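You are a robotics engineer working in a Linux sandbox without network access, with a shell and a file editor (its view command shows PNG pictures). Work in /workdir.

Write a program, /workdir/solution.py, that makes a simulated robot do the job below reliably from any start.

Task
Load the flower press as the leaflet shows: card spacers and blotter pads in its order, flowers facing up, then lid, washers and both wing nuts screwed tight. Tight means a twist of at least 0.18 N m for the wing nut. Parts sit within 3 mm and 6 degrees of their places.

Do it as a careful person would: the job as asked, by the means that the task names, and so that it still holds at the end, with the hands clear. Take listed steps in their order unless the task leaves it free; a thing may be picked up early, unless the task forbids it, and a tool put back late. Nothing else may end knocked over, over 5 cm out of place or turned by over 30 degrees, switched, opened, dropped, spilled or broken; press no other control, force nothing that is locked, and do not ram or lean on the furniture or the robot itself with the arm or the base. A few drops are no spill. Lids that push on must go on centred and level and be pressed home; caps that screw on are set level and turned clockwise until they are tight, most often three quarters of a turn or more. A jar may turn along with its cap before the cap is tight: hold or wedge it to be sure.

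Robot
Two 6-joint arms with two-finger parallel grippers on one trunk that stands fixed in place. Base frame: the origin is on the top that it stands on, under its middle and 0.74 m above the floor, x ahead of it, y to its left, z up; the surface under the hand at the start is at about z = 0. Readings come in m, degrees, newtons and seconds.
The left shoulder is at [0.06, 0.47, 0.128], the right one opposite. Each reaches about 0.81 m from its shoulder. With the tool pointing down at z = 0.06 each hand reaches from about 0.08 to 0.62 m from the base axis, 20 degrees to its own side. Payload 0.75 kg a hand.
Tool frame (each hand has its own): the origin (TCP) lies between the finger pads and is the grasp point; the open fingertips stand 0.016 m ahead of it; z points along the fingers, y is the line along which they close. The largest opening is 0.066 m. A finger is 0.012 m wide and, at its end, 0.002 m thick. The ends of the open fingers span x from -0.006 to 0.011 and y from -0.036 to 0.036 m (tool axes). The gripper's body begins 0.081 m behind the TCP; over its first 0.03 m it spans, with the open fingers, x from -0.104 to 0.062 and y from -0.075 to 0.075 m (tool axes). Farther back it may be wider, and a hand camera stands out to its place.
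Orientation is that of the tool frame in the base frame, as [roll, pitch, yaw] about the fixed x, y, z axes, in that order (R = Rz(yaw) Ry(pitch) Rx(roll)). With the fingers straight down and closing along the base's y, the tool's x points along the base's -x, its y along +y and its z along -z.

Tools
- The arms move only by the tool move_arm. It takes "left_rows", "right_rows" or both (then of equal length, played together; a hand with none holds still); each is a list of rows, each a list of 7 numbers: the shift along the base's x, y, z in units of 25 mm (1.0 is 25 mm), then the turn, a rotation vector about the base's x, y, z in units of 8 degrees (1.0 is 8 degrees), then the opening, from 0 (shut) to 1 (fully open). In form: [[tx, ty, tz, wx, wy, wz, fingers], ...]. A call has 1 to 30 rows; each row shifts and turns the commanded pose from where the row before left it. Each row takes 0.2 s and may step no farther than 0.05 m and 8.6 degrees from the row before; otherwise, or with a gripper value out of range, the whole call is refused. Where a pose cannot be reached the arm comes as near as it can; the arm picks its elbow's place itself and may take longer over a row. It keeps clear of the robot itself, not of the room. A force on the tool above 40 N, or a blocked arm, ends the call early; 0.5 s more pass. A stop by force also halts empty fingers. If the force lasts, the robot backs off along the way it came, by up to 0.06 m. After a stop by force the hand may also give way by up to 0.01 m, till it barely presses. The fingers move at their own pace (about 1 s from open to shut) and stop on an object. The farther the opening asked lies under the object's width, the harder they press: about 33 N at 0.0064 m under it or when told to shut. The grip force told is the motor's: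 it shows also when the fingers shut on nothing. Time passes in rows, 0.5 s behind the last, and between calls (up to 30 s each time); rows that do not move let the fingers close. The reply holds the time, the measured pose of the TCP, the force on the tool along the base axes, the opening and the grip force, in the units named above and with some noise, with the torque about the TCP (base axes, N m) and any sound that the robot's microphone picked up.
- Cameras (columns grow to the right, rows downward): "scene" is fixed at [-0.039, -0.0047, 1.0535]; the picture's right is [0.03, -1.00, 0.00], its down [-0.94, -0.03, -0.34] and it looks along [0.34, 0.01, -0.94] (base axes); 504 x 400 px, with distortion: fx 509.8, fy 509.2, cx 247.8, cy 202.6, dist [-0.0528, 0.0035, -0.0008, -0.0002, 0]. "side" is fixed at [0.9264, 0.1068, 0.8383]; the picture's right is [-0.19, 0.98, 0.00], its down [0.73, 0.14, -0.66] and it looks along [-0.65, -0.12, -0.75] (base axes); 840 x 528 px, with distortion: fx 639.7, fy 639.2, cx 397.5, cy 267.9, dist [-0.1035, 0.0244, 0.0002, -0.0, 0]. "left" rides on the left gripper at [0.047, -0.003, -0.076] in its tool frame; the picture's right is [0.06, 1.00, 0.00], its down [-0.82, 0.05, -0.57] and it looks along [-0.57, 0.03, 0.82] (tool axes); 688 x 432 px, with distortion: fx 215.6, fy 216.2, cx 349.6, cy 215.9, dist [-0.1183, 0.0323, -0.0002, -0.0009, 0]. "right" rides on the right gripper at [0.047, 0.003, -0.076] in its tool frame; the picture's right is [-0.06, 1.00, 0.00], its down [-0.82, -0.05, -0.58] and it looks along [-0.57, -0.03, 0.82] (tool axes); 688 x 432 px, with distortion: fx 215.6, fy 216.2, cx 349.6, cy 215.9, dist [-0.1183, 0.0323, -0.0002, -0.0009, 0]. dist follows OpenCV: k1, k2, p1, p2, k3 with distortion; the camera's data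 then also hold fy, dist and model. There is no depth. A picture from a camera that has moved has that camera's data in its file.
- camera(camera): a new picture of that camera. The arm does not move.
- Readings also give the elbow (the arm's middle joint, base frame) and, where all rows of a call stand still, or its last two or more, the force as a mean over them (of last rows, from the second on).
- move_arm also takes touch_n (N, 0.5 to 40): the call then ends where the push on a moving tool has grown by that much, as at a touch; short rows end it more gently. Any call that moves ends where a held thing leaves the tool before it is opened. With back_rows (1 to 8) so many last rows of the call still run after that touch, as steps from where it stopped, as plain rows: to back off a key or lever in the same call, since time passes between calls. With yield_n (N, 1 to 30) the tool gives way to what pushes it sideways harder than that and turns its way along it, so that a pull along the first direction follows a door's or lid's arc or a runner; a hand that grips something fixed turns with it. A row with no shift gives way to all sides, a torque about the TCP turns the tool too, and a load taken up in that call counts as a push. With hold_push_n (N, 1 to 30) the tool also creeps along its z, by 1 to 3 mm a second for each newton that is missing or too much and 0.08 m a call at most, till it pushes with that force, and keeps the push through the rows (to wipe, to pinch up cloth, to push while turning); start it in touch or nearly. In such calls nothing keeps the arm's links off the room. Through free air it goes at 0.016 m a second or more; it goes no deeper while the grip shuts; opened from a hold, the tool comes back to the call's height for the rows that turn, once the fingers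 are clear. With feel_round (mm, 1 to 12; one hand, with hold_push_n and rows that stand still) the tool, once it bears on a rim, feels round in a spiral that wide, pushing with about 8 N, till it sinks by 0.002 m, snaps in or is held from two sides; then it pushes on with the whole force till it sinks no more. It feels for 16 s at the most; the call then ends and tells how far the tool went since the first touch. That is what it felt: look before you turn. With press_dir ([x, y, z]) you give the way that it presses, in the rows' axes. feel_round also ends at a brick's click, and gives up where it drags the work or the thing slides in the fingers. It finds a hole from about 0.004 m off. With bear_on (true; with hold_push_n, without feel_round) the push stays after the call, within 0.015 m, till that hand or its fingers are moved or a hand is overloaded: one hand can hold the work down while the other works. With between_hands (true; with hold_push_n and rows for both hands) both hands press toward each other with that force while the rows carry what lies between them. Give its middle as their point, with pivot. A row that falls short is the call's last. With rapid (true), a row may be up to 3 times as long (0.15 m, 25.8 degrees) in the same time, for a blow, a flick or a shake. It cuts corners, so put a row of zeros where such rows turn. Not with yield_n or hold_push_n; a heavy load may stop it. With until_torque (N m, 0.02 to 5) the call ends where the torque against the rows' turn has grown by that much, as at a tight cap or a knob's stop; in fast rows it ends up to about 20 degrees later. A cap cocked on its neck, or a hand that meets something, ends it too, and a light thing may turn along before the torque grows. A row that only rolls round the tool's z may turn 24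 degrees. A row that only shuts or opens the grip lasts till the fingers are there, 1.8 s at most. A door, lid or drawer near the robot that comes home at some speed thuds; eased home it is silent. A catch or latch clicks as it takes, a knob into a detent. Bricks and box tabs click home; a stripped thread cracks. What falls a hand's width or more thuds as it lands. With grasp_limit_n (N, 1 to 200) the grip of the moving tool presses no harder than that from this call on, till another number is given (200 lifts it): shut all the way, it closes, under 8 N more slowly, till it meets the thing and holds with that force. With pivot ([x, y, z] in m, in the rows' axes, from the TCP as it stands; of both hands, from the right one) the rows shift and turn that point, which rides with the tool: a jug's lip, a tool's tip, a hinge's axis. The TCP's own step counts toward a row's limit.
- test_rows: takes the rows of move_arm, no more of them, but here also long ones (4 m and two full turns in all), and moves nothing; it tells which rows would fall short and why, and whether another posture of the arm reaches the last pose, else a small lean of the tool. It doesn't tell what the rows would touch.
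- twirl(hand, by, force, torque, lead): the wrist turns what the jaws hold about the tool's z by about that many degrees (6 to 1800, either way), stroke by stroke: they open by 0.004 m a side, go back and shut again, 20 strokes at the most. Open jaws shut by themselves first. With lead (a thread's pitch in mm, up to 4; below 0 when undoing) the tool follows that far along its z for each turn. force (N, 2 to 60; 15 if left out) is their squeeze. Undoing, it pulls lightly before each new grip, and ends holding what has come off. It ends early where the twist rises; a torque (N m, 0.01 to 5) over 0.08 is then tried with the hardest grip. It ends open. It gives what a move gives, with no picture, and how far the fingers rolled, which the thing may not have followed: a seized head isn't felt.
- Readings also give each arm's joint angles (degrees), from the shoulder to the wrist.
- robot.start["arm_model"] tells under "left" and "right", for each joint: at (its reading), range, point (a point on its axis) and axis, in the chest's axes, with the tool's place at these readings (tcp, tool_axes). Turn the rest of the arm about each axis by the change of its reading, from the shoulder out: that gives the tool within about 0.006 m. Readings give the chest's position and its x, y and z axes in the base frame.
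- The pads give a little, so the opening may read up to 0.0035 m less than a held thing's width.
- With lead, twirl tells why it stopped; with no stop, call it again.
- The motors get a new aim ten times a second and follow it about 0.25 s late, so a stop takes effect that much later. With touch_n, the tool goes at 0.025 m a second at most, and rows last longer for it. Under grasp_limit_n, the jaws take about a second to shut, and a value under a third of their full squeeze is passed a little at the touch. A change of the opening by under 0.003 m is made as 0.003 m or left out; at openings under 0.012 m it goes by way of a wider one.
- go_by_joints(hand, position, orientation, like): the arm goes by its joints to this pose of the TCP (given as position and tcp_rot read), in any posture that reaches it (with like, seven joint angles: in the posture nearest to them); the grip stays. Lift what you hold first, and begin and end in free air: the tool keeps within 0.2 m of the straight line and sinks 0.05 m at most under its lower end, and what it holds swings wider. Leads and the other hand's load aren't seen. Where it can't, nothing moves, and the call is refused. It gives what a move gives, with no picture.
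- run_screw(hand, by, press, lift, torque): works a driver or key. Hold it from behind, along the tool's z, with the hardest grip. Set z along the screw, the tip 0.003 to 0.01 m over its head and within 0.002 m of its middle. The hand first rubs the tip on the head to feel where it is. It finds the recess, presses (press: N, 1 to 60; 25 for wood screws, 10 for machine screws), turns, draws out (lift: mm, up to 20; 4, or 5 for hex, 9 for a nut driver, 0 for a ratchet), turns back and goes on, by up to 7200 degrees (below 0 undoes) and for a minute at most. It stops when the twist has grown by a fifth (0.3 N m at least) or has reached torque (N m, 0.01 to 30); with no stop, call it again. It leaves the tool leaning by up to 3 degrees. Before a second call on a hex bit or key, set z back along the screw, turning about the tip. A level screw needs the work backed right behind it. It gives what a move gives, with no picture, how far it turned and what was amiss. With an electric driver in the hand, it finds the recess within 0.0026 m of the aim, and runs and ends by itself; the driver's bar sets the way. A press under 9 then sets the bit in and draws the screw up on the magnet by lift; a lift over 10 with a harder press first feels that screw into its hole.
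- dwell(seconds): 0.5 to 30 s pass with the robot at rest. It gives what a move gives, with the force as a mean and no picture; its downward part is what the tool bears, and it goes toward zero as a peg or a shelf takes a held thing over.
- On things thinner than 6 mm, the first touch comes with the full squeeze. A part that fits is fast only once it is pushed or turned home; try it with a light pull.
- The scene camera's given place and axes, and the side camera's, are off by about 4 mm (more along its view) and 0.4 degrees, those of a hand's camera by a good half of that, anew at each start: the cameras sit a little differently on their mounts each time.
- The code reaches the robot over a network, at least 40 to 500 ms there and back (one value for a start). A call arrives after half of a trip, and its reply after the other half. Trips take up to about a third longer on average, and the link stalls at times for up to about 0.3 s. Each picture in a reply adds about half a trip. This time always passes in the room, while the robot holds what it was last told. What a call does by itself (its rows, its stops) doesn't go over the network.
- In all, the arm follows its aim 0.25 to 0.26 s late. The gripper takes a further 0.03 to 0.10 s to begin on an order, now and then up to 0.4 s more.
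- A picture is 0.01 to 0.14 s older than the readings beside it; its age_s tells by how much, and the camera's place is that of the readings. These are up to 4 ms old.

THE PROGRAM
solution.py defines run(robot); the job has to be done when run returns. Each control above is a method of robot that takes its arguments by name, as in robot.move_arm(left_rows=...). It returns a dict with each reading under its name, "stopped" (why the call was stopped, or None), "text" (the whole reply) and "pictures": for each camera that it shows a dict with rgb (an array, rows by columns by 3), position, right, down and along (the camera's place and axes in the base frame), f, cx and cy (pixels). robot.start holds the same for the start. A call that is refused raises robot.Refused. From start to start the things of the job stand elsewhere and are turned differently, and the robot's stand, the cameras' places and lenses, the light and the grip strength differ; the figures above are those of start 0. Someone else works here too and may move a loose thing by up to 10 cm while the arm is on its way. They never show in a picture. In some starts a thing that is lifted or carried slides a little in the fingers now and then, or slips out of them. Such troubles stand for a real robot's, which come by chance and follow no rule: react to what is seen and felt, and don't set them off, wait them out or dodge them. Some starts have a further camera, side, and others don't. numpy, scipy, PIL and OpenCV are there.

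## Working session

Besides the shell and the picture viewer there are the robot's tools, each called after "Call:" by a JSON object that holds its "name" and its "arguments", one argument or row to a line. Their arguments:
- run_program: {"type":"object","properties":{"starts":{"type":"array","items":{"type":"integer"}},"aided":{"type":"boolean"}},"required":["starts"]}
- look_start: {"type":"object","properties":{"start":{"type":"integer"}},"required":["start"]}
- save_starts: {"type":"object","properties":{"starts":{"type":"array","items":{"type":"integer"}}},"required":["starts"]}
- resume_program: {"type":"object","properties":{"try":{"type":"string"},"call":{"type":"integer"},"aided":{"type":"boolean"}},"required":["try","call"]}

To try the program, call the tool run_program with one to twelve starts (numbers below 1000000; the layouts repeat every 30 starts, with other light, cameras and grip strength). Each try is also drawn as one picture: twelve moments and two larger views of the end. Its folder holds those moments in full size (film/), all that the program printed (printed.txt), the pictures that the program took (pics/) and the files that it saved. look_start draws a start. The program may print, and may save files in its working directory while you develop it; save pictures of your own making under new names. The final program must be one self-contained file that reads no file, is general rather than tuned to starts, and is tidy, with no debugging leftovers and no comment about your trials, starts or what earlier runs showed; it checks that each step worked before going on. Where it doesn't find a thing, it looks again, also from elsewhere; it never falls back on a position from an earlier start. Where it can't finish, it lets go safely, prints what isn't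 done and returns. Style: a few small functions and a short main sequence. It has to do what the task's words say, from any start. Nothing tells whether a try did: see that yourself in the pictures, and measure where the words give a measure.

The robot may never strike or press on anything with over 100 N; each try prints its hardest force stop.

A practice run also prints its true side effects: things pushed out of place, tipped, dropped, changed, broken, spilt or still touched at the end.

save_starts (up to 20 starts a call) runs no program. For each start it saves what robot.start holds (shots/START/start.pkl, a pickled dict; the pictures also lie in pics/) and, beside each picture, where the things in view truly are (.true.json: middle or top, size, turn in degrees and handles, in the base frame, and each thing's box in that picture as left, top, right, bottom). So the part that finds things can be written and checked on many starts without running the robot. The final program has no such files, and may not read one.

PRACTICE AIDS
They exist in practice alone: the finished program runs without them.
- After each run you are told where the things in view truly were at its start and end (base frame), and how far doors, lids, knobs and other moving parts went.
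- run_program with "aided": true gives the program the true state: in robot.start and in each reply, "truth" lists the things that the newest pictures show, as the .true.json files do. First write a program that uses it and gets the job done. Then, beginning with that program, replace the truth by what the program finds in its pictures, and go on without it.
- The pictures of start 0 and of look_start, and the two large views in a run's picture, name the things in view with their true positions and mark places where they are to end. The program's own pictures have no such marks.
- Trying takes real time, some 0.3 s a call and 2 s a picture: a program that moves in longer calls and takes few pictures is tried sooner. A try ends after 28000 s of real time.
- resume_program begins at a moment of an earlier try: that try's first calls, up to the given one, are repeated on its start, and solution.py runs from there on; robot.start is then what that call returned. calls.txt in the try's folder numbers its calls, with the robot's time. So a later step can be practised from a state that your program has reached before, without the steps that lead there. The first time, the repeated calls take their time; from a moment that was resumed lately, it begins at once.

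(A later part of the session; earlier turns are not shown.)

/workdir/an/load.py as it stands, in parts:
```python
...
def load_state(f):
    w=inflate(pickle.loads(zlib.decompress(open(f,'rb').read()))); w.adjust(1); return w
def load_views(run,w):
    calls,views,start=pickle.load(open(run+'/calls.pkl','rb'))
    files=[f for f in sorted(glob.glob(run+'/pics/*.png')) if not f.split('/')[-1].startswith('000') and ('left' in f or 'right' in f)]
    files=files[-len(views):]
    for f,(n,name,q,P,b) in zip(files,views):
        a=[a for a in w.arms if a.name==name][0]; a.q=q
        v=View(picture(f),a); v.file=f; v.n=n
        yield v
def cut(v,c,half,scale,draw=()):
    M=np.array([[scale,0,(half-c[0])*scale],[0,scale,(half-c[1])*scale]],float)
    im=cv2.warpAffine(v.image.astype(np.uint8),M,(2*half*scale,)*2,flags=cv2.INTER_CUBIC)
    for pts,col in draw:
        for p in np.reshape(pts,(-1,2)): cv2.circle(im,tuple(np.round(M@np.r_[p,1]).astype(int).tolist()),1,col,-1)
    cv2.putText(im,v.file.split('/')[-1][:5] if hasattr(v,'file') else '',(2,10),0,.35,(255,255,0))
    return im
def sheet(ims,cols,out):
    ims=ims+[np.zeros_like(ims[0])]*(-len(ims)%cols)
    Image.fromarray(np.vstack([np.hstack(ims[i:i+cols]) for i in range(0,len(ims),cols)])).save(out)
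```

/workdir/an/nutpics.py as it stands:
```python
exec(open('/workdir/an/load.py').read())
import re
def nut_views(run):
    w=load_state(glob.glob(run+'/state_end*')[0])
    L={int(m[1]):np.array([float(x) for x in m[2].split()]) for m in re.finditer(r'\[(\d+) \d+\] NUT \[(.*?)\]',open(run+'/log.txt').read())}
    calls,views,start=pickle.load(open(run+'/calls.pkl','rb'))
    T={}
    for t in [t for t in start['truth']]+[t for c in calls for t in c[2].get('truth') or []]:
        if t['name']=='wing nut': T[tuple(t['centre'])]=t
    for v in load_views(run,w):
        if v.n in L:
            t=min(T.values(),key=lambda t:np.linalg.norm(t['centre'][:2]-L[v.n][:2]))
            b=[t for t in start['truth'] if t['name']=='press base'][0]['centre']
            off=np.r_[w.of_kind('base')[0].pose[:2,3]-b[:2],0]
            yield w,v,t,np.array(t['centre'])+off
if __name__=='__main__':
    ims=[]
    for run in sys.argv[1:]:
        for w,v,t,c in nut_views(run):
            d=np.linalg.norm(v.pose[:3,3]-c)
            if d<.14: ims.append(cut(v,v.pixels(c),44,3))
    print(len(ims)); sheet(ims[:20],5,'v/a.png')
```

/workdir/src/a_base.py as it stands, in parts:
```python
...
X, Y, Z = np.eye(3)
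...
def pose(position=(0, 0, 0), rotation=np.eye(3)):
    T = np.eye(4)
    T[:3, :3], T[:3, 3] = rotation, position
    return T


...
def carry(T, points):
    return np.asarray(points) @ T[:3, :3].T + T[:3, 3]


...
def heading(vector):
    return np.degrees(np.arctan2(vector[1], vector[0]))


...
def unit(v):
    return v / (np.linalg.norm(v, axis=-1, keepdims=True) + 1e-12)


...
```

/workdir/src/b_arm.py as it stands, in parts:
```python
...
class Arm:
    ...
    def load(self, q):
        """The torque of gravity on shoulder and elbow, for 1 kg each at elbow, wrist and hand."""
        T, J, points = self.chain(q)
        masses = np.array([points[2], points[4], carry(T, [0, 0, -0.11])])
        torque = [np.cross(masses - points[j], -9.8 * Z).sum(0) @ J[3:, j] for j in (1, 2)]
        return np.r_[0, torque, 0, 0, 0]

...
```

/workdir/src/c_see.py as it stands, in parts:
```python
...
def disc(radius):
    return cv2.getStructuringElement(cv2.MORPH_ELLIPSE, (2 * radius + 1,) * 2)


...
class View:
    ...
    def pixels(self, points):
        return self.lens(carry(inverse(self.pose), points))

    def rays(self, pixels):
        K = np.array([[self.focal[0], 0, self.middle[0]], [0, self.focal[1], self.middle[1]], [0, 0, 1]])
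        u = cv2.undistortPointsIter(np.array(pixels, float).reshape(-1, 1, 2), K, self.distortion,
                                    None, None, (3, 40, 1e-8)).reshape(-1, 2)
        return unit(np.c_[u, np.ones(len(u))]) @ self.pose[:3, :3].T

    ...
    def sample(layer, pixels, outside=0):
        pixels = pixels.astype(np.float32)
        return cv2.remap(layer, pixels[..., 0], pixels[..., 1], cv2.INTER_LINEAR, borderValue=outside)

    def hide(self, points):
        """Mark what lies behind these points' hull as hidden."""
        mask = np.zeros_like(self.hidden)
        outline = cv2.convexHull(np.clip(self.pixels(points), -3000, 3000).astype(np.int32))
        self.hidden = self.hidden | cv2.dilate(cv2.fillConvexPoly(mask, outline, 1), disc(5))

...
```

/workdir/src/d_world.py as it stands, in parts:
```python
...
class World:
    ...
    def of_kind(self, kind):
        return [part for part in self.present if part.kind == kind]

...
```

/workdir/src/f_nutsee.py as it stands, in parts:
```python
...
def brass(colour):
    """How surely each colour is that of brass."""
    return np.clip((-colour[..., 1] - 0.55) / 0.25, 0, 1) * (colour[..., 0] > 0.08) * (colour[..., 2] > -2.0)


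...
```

```bash
cd /workdir; ls runs; ls runs/013_start2 runs/013_start2/film; ls v; cat dev/t3.py; cat an/nutshape.py | head -60; cat mm.py crop.py; python3 -c "
import json;d=json.load(open('shots/2/pics/000_scene.true.json' if __import__('os').path.exists('shots/2/pics/000_scene.true.json') else __import__('glob').glob('shots/2/**/*scene*.true.json',recursive=True)[0]))
for t in (d if isinstance(d,list) else d.get('things',d)): print(t)
"
```

```text
003_start7
004_start0
005_start0
005_start1
005_start17
006_start1
007_start0
008_start0
008_start1
009_start2
010_start0
010_start2
010_start5
011_start0
011_start2
011_start5
012_start0
012_start14
012_start15
012_start21
012_start28
012_start5
013_start2
runs/013_start2:
calls.pkl
calls.txt
film
film.png
log.txt
pics
printed.txt
solution.py
state_washers_387.pkl

runs/013_start2/film:
00_0s.png
01_29s.png
02_56s.png
03_97s.png
04_122s.png
05_156s.png
06_197s.png
07_245s.png
08_302s.png
09_415s.png
10_513s.png
11_626s.png
a.png
m0.png
m10.png
m20.png
m30.png
def main(robot):
    world = World(robot)
    nuts = {tuple(t["centre"]) for t in truth("wing nut")}
    for arm in world.arms:
        arm.resync()
    for arm in world.arms:
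        survey(world, arm, LOOKOUTS)
        nuts |= {tuple(t["centre"]) for t in truth("wing nut")}
    compare(world)
    for c in nuts:
        c = np.array(c); arm = nearest_arm(world, c); take_turn(world, arm)
        close = np.linalg.norm(c[:2] - world.middle[:2]) > 0.14
        for yaw, tilt, h in ((0, 0, .1), (-70, 20, .1), (0, 25, .1), (90, 10, .1)) + (((90, 25, .035), (0, 25, .035), (-80, -20, .04), (0, -20, .04), (90, -20, .04)) if close else ()):
            T = downward([c[0], c[1], h], yaw * arm.side, tilt)
            T = shifted(T, -T[:3, 2] * 0.0) if tilt >= 0 else shifted(T, T[:3, 0] * [1, 1, 0] * 0.02)
            try:
                arm.go(T); world.look(arm); log("NUT", c, truth("wing nut"))
            except Failed as e: log(e)
        arm.go(downward([c[0], c[1], .13], 45 * arm.side, 0))
    checkpoint(world, "end")
__name__='x'
exec(open('/workdir/an/nutpics.py').read())
groups={}
for run in ('runs/012_start0','runs/012_start15','runs/012_start28'):
    for w,v,t,c in nut_views(run):
        if np.linalg.norm(v.pose[:3,3]-c)<.14: groups.setdefault((run,t['yaw'],t['tilt']),[]).append((v,c))
G=[]
for k,g in groups.items():
    if len(g)<5: continue
    c=g[0][1]; S=[Silhouette(v,c) for v,_ in g]; t=time.time()
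    cand=sorted([(-np.mean([s.overlap(T) for s in S]),i,T) for i,T in enumerate(resting_nut(c*[1,1,0],y,ti,r) for y in range(0,360,20) for ti,r in((115,0),(98,15),(98,-15),(80,35),(80,-35)))])
    T,o=max((fit_nut(S,T,np.r_[[.004]*3,[.3]*3]) for _,_,T in cand[:3]),key=lambda a:a[1])
    print(k,o,[round(s.overlap(T),2) for s in S],time.time()-t)
    if o>.7: G.append((S,T))
def setp(p):
    global HUB,WING,WING_HALF
    HUB=[(p[0],0),(p[1],p[2])]; WING_HALF=p[3]; WING=p[4:20].reshape(8,2)
p0=np.r_[.0075,.006,.009,.0012,WING.ravel()]
def res(x):
    setp(p0+(x[:20]-10)*1e-3)
    return np.concatenate([(x[:20]-10)*.3]+[s.drawn(T@twist((x[20+6*i:26+6*i]-10)*np.r_[[1e-3]*3,[.05]*3]))-s.seen for i,(S,T) in enumerate(G) for s in S])
x=least_squares(res,np.full(20+6*len(G),10.),diff_step=.005,max_nfev=15).x; res(x)
print(np.array(HUB)*1e3,WING_HALF*1e3,WING*1e3)
ims=[]
for i,(S,T) in enumerate(G):
    T=T@twist((x[20+6*i:26+6*i]-10)*np.r_[[1e-3]*3,[.05]*3])
    print('tilt',np.degrees(np.arccos(T[2,2])),'roll',np.degrees(np.arcsin(T[2,0])),'low',[carry(T,p)[:,2].min().round(4) for p in nut_pieces()],[round(s.overlap(T),2) for s in S])
    for s in S: ims.append(cut(s.view,s.view.pixels(carry(T,NUT_MIDDLE)),44,3,[(s.view.pixels(carry(T,np.vstack(nut_pieces()))),(255,0,0))]))
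sheet(ims[:10],5,'v/a.png')
import sys,glob,numpy as np,cv2
from PIL import Image
# usage: mm.py out cols scale files...
out,cols,sc=sys.argv[1],int(sys.argv[2]),float(sys.argv[3]); fs=sys.argv[4:]
ims=[]
for f in fs:
    im=np.array(Image.open(f).convert('RGB')); im=cv2.resize(im,None,fx=sc,fy=sc,interpolation=cv2.INTER_AREA if sc<1 else cv2.INTER_CUBIC)
    cv2.putText(im,f.split('/')[-1][:-4],(3,14),0,0.5,(255,255,0),1); ims.append(im)
H=max(i.shape[0] for i in ims);W=max(i.shape[1] for i in ims)
rows=(len(ims)+cols-1)//cols
c=np.zeros((rows*H,cols*W,3),np.uint8)
for k,im in enumerate(ims): c[k//cols*H:k//cols*H+im.shape[0],k%cols*W:k%cols*W+im.shape[1]]=im
Image.fromarray(c).save(out)
import sys,numpy as np,cv2
from PIL import Image
# usage: crop.py out cols half scale file:x:y ...
out,cols,h,sc=sys.argv[1],int(sys.argv[2]),int(sys.argv[3]),float(sys.argv[4])
ims=[]
for a in sys.argv[5:]:
    f,x,y=a.split(':'); im=np.array(Image.open(f).convert('RGB'))
    im=cv2.getRectSubPix(im,(2*h+1,2*h+1),(float(x),float(y)))
    im=cv2.resize(im,None,fx=sc,fy=sc,interpolation=cv2.INTER_CUBIC); cv2.putText(im,f.split('/')[-1][:-4],(3,14),0,0.5,(255,255,0),1); ims.append(im)
H,W=ims[0].shape[:2];rows=(len(ims)+cols-1)//cols
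c=np.zeros((rows*H,cols*W,3),np.uint8)
for k,im in enumerate(ims): c[k//cols*H:k//cols*H+H,k%cols*W:k%cols*W+W]=im
Image.fromarray(c).save(out)
{'name': 'card spacer', 'centre': [0.342, 0.235, 0.022], 'size': [0.17, 0.048, 0.004], 'yaw': -90.0, 'tilt': 0, 'foot_top_z': [0.02, 0.024], 'box': [178, 236, 218, 280]}
{'name': 'blotter pad', 'centre': [0.419, -0.345, 0.022], 'size': [0.17, 0.048, 0.004], 'yaw': -90.0, 'tilt': 0, 'foot_top_z': [0.02, 0.024], 'box': [238, 133, 267, 162]}
{'name': 'card spacer', 'centre': [0.265, -0.345, 0.022], 'size': [0.17, 0.048, 0.004], 'yaw': -90.0, 'tilt': 0, 'foot_top_z': [0.02, 0.024], 'box': [275, 143, 302, 172]}
{'name': 'blotter pad', 'centre': [0.265, 0.235, 0.022], 'size': [0.17, 0.048, 0.004], 'yaw': -90.0, 'tilt': 0, 'foot_top_z': [0.02, 0.024], 'box': [201, 244, 234, 288]}
{'name': 'card spacer', 'centre': [0.496, 0.235, 0.022], 'size': [0.17, 0.048, 0.004], 'yaw': -90.0, 'tilt': 0, 'foot_top_z': [0.02, 0.024], 'box': [136, 221, 177, 262]}
{'name': 'blotter pad', 'centre': [0.42, -0.055, 0.022], 'size': [0.17, 0.048, 0.004], 'yaw': -90.0, 'tilt': 0, 'foot_top_z': [0.02, 0.024], 'box': [202, 179, 235, 209]}
{'name': 'card spacer', 'centre': [0.342, -0.345, 0.022], 'size': [0.17, 0.048, 0.004], 'yaw': -90.0, 'tilt': 0, 'foot_top_z': [0.02, 0.024], 'box': [256, 138, 285, 167]}
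{'name': 'blotter pad', 'centre': [0.419, 0.235, 0.022], 'size': [0.17, 0.048, 0.004], 'yaw': -90.0, 'tilt': 0, 'foot_top_z': [0.02, 0.024], 'box': [157, 229, 197, 270]}
{'name': 'card spacer', 'centre': [0.496, -0.345, 0.022], 'size': [0.17, 0.048, 0.004], 'yaw': -90.0, 'tilt': 0, 'foot_top_z': [0.02, 0.024], 'box': [230, 128, 249, 149]}
{'name': 'press lid', 'centre': [0.498, -0.055, 0.025], 'size': [0.17, 0.048, 0.01], 'yaw': -90.0, 'tilt': 0, 'foot_top_z': [0.02, 0.03], 'box': [182, 169, 214, 203]}
{'name': 'nylon washer', 'centre': [0.41, 0.092, 0.022], 'size': [0.022, 0.022, 0.004], 'yaw': -90.0, 'tilt': 0, 'foot_top_z': [0.02, 0.024], 'box': [198, 218, 205, 223]}
{'name': 'nylon washer', 'centre': [0.41, -0.202, 0.022], 'size': [0.022, 0.022, 0.004], 'yaw': -90.0, 'tilt': 0, 'foot_top_z': [0.02, 0.024]}
{'name': 'wing nut', 'centre': [0.285, -0.086, 0.017], 'size': [0.034, 0.015, 0.019], 'yaw': 96.0, 'tilt': 115, 'foot_top_z': [0.007, 0.028], 'box': [254, 196, 260, 203]}
{'name': 'wing nut', 'centre': [0.206, -0.405, 0.006], 'size': [0.034, 0.015, 0.019], 'yaw': -121.0, 'tilt': 98, 'foot_top_z': [-0.003, 0.015], 'box': [306, 153, 313, 159]}
{'name': 'press base', 'centre': [0.33, -0.055, 0.049], 'size': [0.17, 0.048, 0.073], 'yaw': -90.0, 'tilt': 0, 'foot_top_z': [0.012, 0.085], 'box': [239, 174, 258, 200]}
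{'name': 'flower press board', 'centre': [0.38, -0.055, 0.01], 'size': [0.84, 0.31, 0.02], 'yaw': -90.0, 'tilt': 0, 'foot_top_z': [0.0, 0.02], 'box': [126, 124, 310, 305]}
```

View /workdir/runs/013_start2/film/11_626s.png

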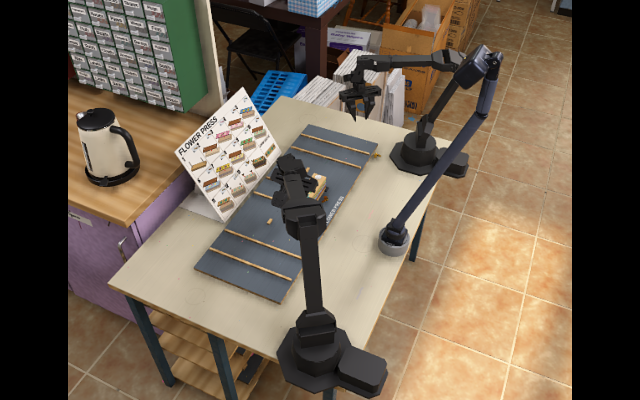

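```bash
cd /workdir; python3 - <<'E'
import json,glob
for s in range(30):
    T={}
    for f in glob.glob(f'shots/{s}/**/*.true.json',recursive=True)+glob.glob(f'shots/{s+30}/**/*.true.json',recursive=True):
        d=json.load(open(f))
        for t in (d if isinstance(d,list) else d.get('things',d)): T[(t['name'],tuple(t['centre']))]=t
    b=[t for t in T.values() if t['name']=='press base'][0]['centre']
    print(s,b[:2],[ (round(t['centre'][0]-b[0],3),round(t['centre'][1]-b[1],3),t['centre'][2],t['yaw'],t['tilt']) for t in T.values() if t['name']=='wing nut'])
E
```

```text
0 [0.33, -0.005] [(-0.125, 0.141, 0.006, 159.0, 98), (-0.118, 0.006, 0.005, -90.0, 115)]
1 [0.33, -0.055] [(-0.134, -0.074, 0.006, -163.0, 98), (-0.086, -0.02, 0.017, 98.0, 115)]
2 [0.33, -0.055] [(-0.045, -0.031, 0.017, 96.0, 115), (-0.124, -0.35, 0.006, -121.0, 98)]
3 [0.33, -0.055] [(-0.077, 0.11, 0.017, -61.0, 115), (-0.126, 0.11, 0.006, 87.0, 98)]
4 [0.33, -0.055] [(0.003, -0.162, 0.017, -170.0, 115), (-0.129, 0.044, 0.006, 42.0, 98)]
5 [0.33, -0.055] [(-0.071, 0.011, 0.017, 111.0, 115), (-0.117, -0.158, 0.008, 14.0, 82)]
6 [0.33, -0.055] [(-0.07, -0.106, 0.017, 80.0, 115), (-0.115, -0.006, 0.005, 90.0, 115)]
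7 [0.33, 0.045] [(-0.12, 0.248, 0.008, -5.0, 85), (-0.125, -0.255, 0.006, -76.0, 98)]
8 [0.33, -0.055] [(-0.095, 0.065, 0.017, 112.0, 115), (-0.128, -0.272, 0.006, -63.0, 98)]
9 [0.33, -0.055] [(-0.122, -0.066, 0.007, 145.0, 91), (-0.069, -0.101, 0.017, 140.0, 115)]
10 [0.33, -0.055] [(-0.098, -0.077, 0.017, 51.0, 115), (-0.13, -0.345, 0.006, 130.0, 98)]
11 [0.33, -0.005] [(-0.146, -0.048, 0.006, 176.0, 98), (-0.154, 0.072, 0.006, 157.0, 98)]
12 [0.33, -0.055] [(-0.121, 0.137, 0.006, 78.0, 98), (-0.126, 0.008, 0.006, -78.0, 98)]
13 [0.33, -0.055] [(-0.12, -0.167, 0.005, -90.0, 115), (-0.082, 0.0, 0.017, -167.0, 115)]
14 [0.28, 0.045] [(-0.063, -0.078, 0.017, -66.0, 115), (-0.002, 0.119, 0.017, 77.0, 115)]
15 [0.33, -0.055] [(-0.111, -0.081, 0.01, 33.0, 74), (-0.158, 0.16, 0.006, 138.0, 98)]
16 [0.28, 0.045] [(-0.059, 0.129, 0.017, 119.0, 115), (-0.128, 0.055, 0.006, 2.0, 98)]
17 [0.28, -0.055] [(-0.133, 0.106, 0.006, -172.0, 98), (-0.147, -0.173, 0.006, -138.0, 98)]
18 [0.33, -0.055] [(-0.14, 0.039, 0.006, 52.0, 98), (-0.141, -0.139, 0.006, -96.0, 98)]
19 [0.33, -0.055] [(-0.144, 0.076, 0.006, 1.0, 98), (-0.155, -0.222, 0.006, -128.0, 98)]
20 [0.33, 0.045] [(-0.123, 0.253, 0.005, 144.0, 115), (-0.079, -0.174, 0.017, -104.0, 115)]
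21 [0.33, -0.005] [(-0.112, 0.058, 0.009, 153.0, 78), (-0.04, 0.17, 0.017, 76.0, 115)]
22 [0.33, -0.055] [(-0.132, 0.116, 0.006, 178.0, 98), (-0.123, -0.189, 0.006, -177.0, 98)]
23 [0.33, -0.055] [(-0.144, 0.235, 0.006, 38.0, 98), (-0.143, 0.063, 0.006, 102.0, 98)]
24 [0.33, -0.055] [(-0.058, -0.12, 0.017, -121.0, 115), (-0.16, -0.303, 0.006, 136.0, 98)]
25 [0.28, 0.045] [(-0.061, 0.026, 0.017, 155.0, 115), (-0.119, -0.104, 0.008, 140.0, 84)]
26 [0.33, -0.055] [(-0.091, 0.154, 0.017, 159.0, 115), (-0.123, -0.253, 0.005, 1.0, 115)]
27 [0.28, -0.005] [(-0.13, 0.298, 0.006, 130.0, 98), (-0.128, -0.255, 0.006, 108.0, 98)]
28 [0.33, -0.055] [(-0.169, 0.119, 0.006, -120.0, 98), (-0.157, 0.06, 0.006, -110.0, 98)]
29 [0.33, -0.055] [(-0.069, -0.13, 0.017, 179.0, 115), (-0.079, -0.018, 0.017, -134.0, 115)]
```

```bash
cd /workdir; cat > an/spots.py <<'E'
__name__='x'
exec(open('/workdir/an/load.py').read())
ims=[]
for run in sys.argv[1:]:
    w=load_state(glob.glob(run+'/state_end*')[0])
    calls,views,start=pickle.load(open(run+'/calls.pkl','rb'))
    b=[t for t in start['truth'] if t['name']=='press base'][0]['centre']
    base=w.of_kind('base')[0]
    off=np.r_[base.pose[:2,3]-b[:2],0]
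    T={}
    for t in [t for t in start['truth']]+[t for c in calls for t in c[2].get('truth') or []]:
        if t['name']=='wing nut': T[tuple(t['centre'])]=t
    N=np.array(list(T))+off
    print(run,N*1e3,'base yaw',heading(base.pose[:3,0]))
    for i,v in enumerate(load_views(run,w)):
        if i>=12: break
        for p in w.present:
            if p.kind not in('washer','base'): v.hide(carry(p.pose,p.points))
        m=((brass(v.colour)>.5)&(v.hidden==0)).astype(np.uint8)
        m=cv2.morphologyEx(m,cv2.MORPH_CLOSE,disc(2))
        n,lab,st,cen=cv2.connectedComponentsWithStats(m)
        out=[]
        for k in range(1,n):
            r=v.rays(cen[k])[0]
            if r[2]>-.45: continue
            d=(0.012-v.pose[2,3])/r[2]; p=v.pose[:3,3]+d*r
            if p[0]>base.pose[0,3]+.2 or p[0]<.03 or abs(p[1])>.55: continue
            rr=v.rays([cen[k]+[1,0],cen[k]+[0,1]]); a=st[k,4]*np.linalg.norm(np.cross(rr[0]-r,rr[1]-r))*d*d*1e6
            if a>30:
                e=np.linalg.norm((N-p)[:,:2],axis=1)
                out.append(('N%d:%.0f(%.0f)'%(e.argmin(),a,e.min()*1e3)) if e.min()<.02 else 'X(%.0f,%.0f):%.0f'%(*(p-base.pose[:3,3])[:2]*1e3,a))
                if e.min()>=.02 and a>60: ims.append(cut(v,cen[k],30,2))
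        print('  ',i,' '.join(out))
print(len(ims))
if ims: sheet(ims[:40],10,'v/a.png')
E
python3 an/spots.py runs/012_start{0,5,14,15,21,28}
```

```text
runs/012_start0 [[201.88 135.89   6.  ]
 [208.88   0.89   5.  ]] base yaw -0.10506937066951418
   0 N1:296(3)
   1 N0:191(4)
   2 N0:246(5)
   3 N0:342(3)
   4 N0:119(2) N1:280(5)
   5 N1:328(1) N0:291(4)
   6 N1:303(3)
   7 
   8 
   9 N0:178(13)
   10 N0:228(10) N1:317(5)
   11 N1:372(1)
runs/012_start5 [[ 259.45  -43.52   17.  ]
 [ 213.45 -212.52    8.  ]] base yaw 0.07709396619475763
   0 N0:304(4)
   1 
   2 
   3 
   4 N1:189(9) N0:279(5)
   5 N0:376(0)
   6 N0:322(4)
   7 N1:169(4)
   8 N1:279(3)
   9 N1:277(1)
   10 N1:194(5) N0:299(5)
   11 N0:387(1) N1:310(4)
runs/012_start14 [[218.14 -33.58  17.  ]
 [279.14 163.42  17.  ]] base yaw -0.8042149873358031
   0 N0:320(2) N1:206(5)
   1 N1:350(4)
   2 N1:373(1)
   3 N1:310(1)
   4 N0:294(3) N1:342(1)
   5 N0:400(0)
   6 N1:273(5)
   7 
   8 
   9 
   10 N0:372(3) N1:264(7)
   11 N1:322(6) N0:395(1)
runs/012_start15 [[ 384.84 -133.28   10.  ]
 [ 337.84  107.72    6.  ]] base yaw 0.6304230527470182
   0 X(-278,-77):71
   1 X(-325,163):205
   2 X(-149,570):34 X(-183,570):47 X(-205,570):53 X(-236,570):30 X(-264,571):65
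   3 X(-327,158):136
   4 X(-326,159):348 X(-278,-78):234
   5 X(-270,-80):74 X(-326,156):313
   6 X(-323,153):258 X(168,-21):87
   7 X(-278,-86):115
   8 
   9 X(-280,-86):208
   10 
   11 X(164,-30):32
runs/012_start21 [[217.23  51.35   9.  ]
 [289.23 163.35  17.  ]] base yaw -0.2358189886946458
   0 N0:170(3) N1:336(4)
   1 N1:339(5)
   2 N1:346(2)
   3 N1:78(11)
   4 N0:328(1) N1:328(1)
   5 N0:317(0)
   6 N0:168(2)
   7 
   8 
   9 
   10 N0:235(3) N1:244(9)
   11 N0:272(1) N1:293(8)
runs/012_start28 [[157.86  61.4    6.  ]
 [169.86   2.4    6.  ]
 [170.86   4.4    6.  ]
 [171.86   4.4    6.  ]
 [176.86 -10.6    6.  ]] base yaw -0.7780955374845964
   0 N3:318(6) N0:277(8)
   1 
   2 
   3 N0:265(9)
   4 N0:282(7) N3:110(6)
   5 N3:345(1) N0:141(6)
   6 N0:319(8) N3:309(6)
   7 
   8 
   9 
   10 N1:313(6)
   11 
12
```

```bash
cd /workdir; cat > an/present.py <<'E'
__name__='x'
exec(open('/workdir/an/load.py').read())
for run in sys.argv[1:]:
    w=load_state(glob.glob(run+'/state_end*')[0])
    print(run,' '.join('%s(%.0f,%.0f,%.0f,%.1f)'%(p.kind[:2],*p.pose[:3,3]*1e3,heading(p.pose[:3,0])) for p in w.present))
E
python3 an/present.py runs/012_start{14,15,28}; grep -n "look" runs/012_start15/log.txt | head -14 | cut -c1-200; ls runs/012_start15/pics | head -30
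```

```text
runs/012_start14 ye(371,43,24,-0.8) gr(374,333,24,-0.8) li(449,42,30,-0.8) wa(359,-104,24,-4.6) wa(363,190,24,-8.3) ca(297,334,24,-0.8) ca(451,332,24,-0.8) bl(220,335,24,-0.8) ba(281,44,26,-0.8) pi(366,-247,24,-0.8) ca(443,-248,24,-0.7) ca(289,-246,24,-0.8) ca(212,-245,24,-0.9)
runs/012_start15 bl(261,236,24,0.4) gr(415,237,24,0.4) wa(407,94,24,-20.5) ca(492,238,24,0.4) ca(338,237,24,0.4) wa(409,-200,24,5.1) pi(419,-343,24,0.5) li(496,-52,30,0.5) ca(342,-344,24,0.5) ca(496,-343,24,0.5) ca(265,-344,24,0.4) ba(496,-52,29,0.6) ye(418,-53,24,0.4)
runs/012_start28 bl(266,234,24,-0.8) ye(417,-59,24,-0.8) gr(420,231,24,-0.8) wa(409,88,24,-37.2) ca(497,230,24,-0.8) ca(343,232,24,-0.8) wa(405,-206,24,-14.6) pi(412,-349,24,-0.8) li(495,-60,30,-0.8) ba(327,-58,26,-0.8) ca(489,-350,24,-0.7) ca(335,-348,24,-0.8) ca(258,-347,24,-0.8)
1:[6 11] look left bl:1.00/0 gr:1.00/1 wa:1.00/0 ca:1.00/0 ca:0.98/0 missed [] 0.6s
2:[9 15] look left bl:1.00/0 gr:1.00/1 ca:1.00/0 ca:1.00/0 missed [] 0.6s
3:[12 19] look left bl:1.00/1 ca:0.90/21 ca:0.99/1 gr:0.88/1 missed [] 0.6s
4:[16 28] look left bl:0.93/0 gr:1.00/1 wa:1.00/1 ca:1.00/0 missed [] 0.7s
5:[19 34] look left bl:1.00/2 gr:1.00/4 ca:1.00/2 missed ['card'] 0.8s
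6:[22 38] look left ba:0.89/0 wa:1.00/0 wa:1.00/1 ca:0.94/1 ca:0.83/1 missed [] 1.0s
7:[26 47] look right pi:1.00/0 li:0.90/0 wa:1.00/0 ca:0.89/0 missed ['base'] 1.0s
8:[29 52] look right pi:1.00/2 wa:1.00/2 ca:1.00/0 ca:1.00/0 missed [] 0.9s
9:[32 56] look right ca:0.89/25 ca:0.96/1 ca:0.96/0 pi:1.00/1 missed [] 1.0s
10:[36 66] look right ba:0.93/3 wa:1.00/1 ca:0.98/1 ca:0.97/1 wa:1.00/0 pi:1.00/0 li:0.95/1 missed ['card'] 1.2s
11:[39 72] look right pi:1.00/4 wa:1.00/2 wa:1.00/3 ca:0.89/1 ca:1.00/1 li:0.82/0 ba:0.75/6 missed [] 1.2s
12:[42 77] look right pi:0.93/4 ye:0.88/1 ba:1.00/3 wa:1.00/3 ca:0.99/1 wa:0.83/1 li:1.00/0 missed [] 1.1s
14:[45 82] look right wa:0.75/1 wa:1.00/0 ca:0.86/0 missed ['yellow'] 0.3s
16:[48 88] look right wa:1.00/0 wa:1.00/0 ye:0.75/0 missed [] 0.2s
000_left.json
000_left.png
000_right.json
000_right.png
000_scene.json
000_scene.png
000_side.json
000_side.png
007_left.json
007_left.png
011_left.json
011_left.png
014_left.json
014_left.png
019_left.json
019_left.png
023_left.json
023_left.png
027_left.json
027_left.png
032_right.json
032_right.png
036_right.json
036_right.png
039_right.json
039_right.png
044_right.json
044_right.png
048_right.json
048_right.png
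```

```bash
cd /workdir; python3 mm.py v/a.png 2 1.0 runs/012_start15/pics/044_right.png runs/012_start15/pics/027_left.png
```

```text
(no output)
```

View /workdir/v/a.png

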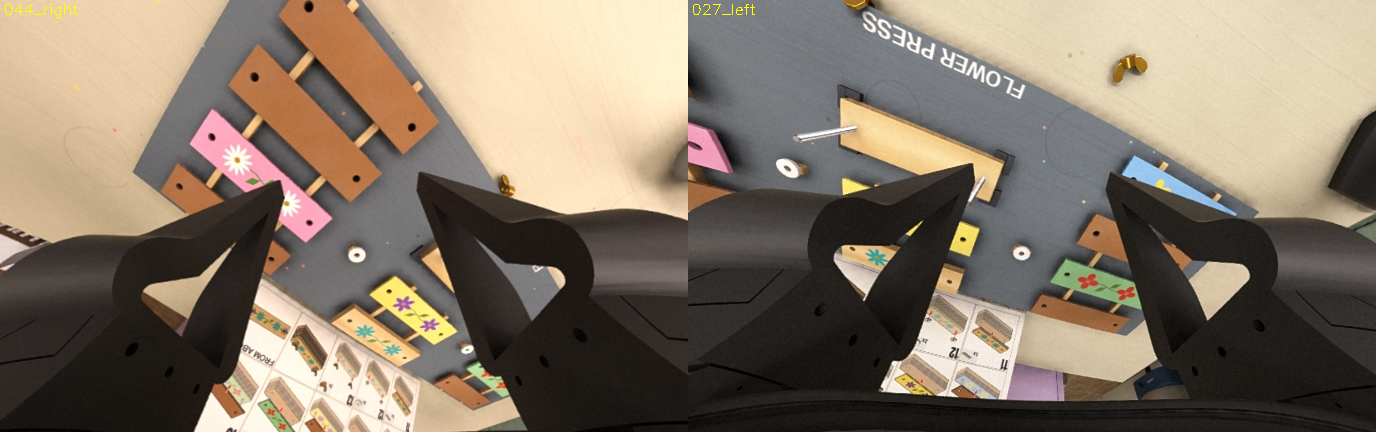

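```bash
cd /workdir; cat > an/print.py <<'E'
__name__='x'
exec(open('/workdir/an/load.py').read())
for run in sys.argv[1:]:
    w=load_state(glob.glob(run+'/state_end*')[0])
    lid=w.of_kind('lid')[0]
    P={'lid':lid.pose,'base':lid.pose@pose([-.168,0,-.004])}
    out={k:[] for k in P}
    for i,v in enumerate(load_views(run,w)):
        for k,T in P.items():
            g=np.stack(np.meshgrid(np.arange(-.018,.018,.0015),np.arange(-.06,.06,.0015)),-1); g=carry(T,np.dstack([g,0*g[...,0]]))
            px=v.pixels(g); vis=(v.sample(v.hidden,px,1)==0)&(unit(v.pose[:3,3]-g)[...,2]>.5)
            if vis.mean()>.7:
                c=v.sample(v.colour,px)[vis][:,0]; m=np.median(c)
                out[k].append('%.0f/%.0f'%(100*np.mean(c<-.2),100*np.mean(c<0.0)))
    for k in out: print(run[-7:],k,' '.join(out[k]))
E
python3 an/print.py runs/012_start{0,5,14,15,21,28}
```

```text
_start0 lid 23/31 15/25 24/33 16/27
_start0 base 0/0 0/0 0/0 0/0 0/0 0/0 0/0 0/0 0/0 0/0
_start5 lid 22/30 15/25 23/32 17/27
_start5 base 0/0 0/0 0/0 0/0 0/0 0/0 0/0 0/0 0/0 0/0
start14 lid 22/32 21/32 20/32 24/32 19/31 22/32
start14 base 0/0 0/0 0/0 0/0 0/0 0/0 0/0 0/0 0/0
start15 lid 27/37 24/32 19/32 22/34 24/34
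start15 base 0/0 0/0 0/0 0/0 0/0 0/0
start21 lid 25/33 21/34 23/31 17/29
start21 base 0/0 0/0 0/0 0/0 0/0 0/0 0/0 0/0 0/0
start28 lid 26/34 16/27
start28 base 0/0 0/0 0/0 0/0 0/0 0/0
```

```bash
cd /workdir; cat > an/rails.py <<'E'
__name__='x'
exec(open('/workdir/an/load.py').read())
run='runs/013_start2'
w=load_state(glob.glob(run+'/state_wash*')[0])
print(np.degrees(w.arms[0].limits),w.arms[0].axes.round(2),np.degrees(w.arms[1].limits),w.arms[1].axes.round(2))
B=w.stack[0].pose@pose([.05,0,0])
vs=list(load_views(run,w))
ims=[]
for v in (vs[0],vs[5],vs[4]):
    x,y=np.meshgrid(np.arange(.2,-.3,-.001),np.arange(.45,-.45,-.001),indexing='ij')
    P=carry(B,np.stack([x,y,0*x-.006],-1))
    im=v.sample(v.image,v.pixels(P)).astype(np.uint8)
    for k in range(0,900,50): im[::4,k]=(255,0,0)
    for k in range(0,500,50): im[k,::4]=(255,0,0)
    ims.append(im)
sheet(ims[:2],1,'v/a.png')
E
python3 an/rails.py
```

```text
[[-175.  175.]
 [-104.   70.]
 [   2.  178.]
 [-175.  175.]
 [-105.  126.]
 [-175.  175.]] [[ 0.    0.   -1.  ]
 [ 0.79  0.61  0.  ]
 [ 0.79  0.61  0.  ]
 [-0.61  0.79 -0.09]
 [ 0.79  0.61 -0.  ]
 [ 0.01 -0.02  1.  ]] [[-175.  175.]
 [-104.   70.]
 [   2.  178.]
 [-175.  175.]
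 [-105.  126.]
 [-175.  175.]] [[ 0.    0.    1.  ]
 [-0.77  0.64  0.  ]
 [-0.77  0.64  0.  ]
 [ 0.62  0.74  0.26]
 [-0.77  0.64 -0.  ]
 [-0.01 -0.01 -1.  ]]
```

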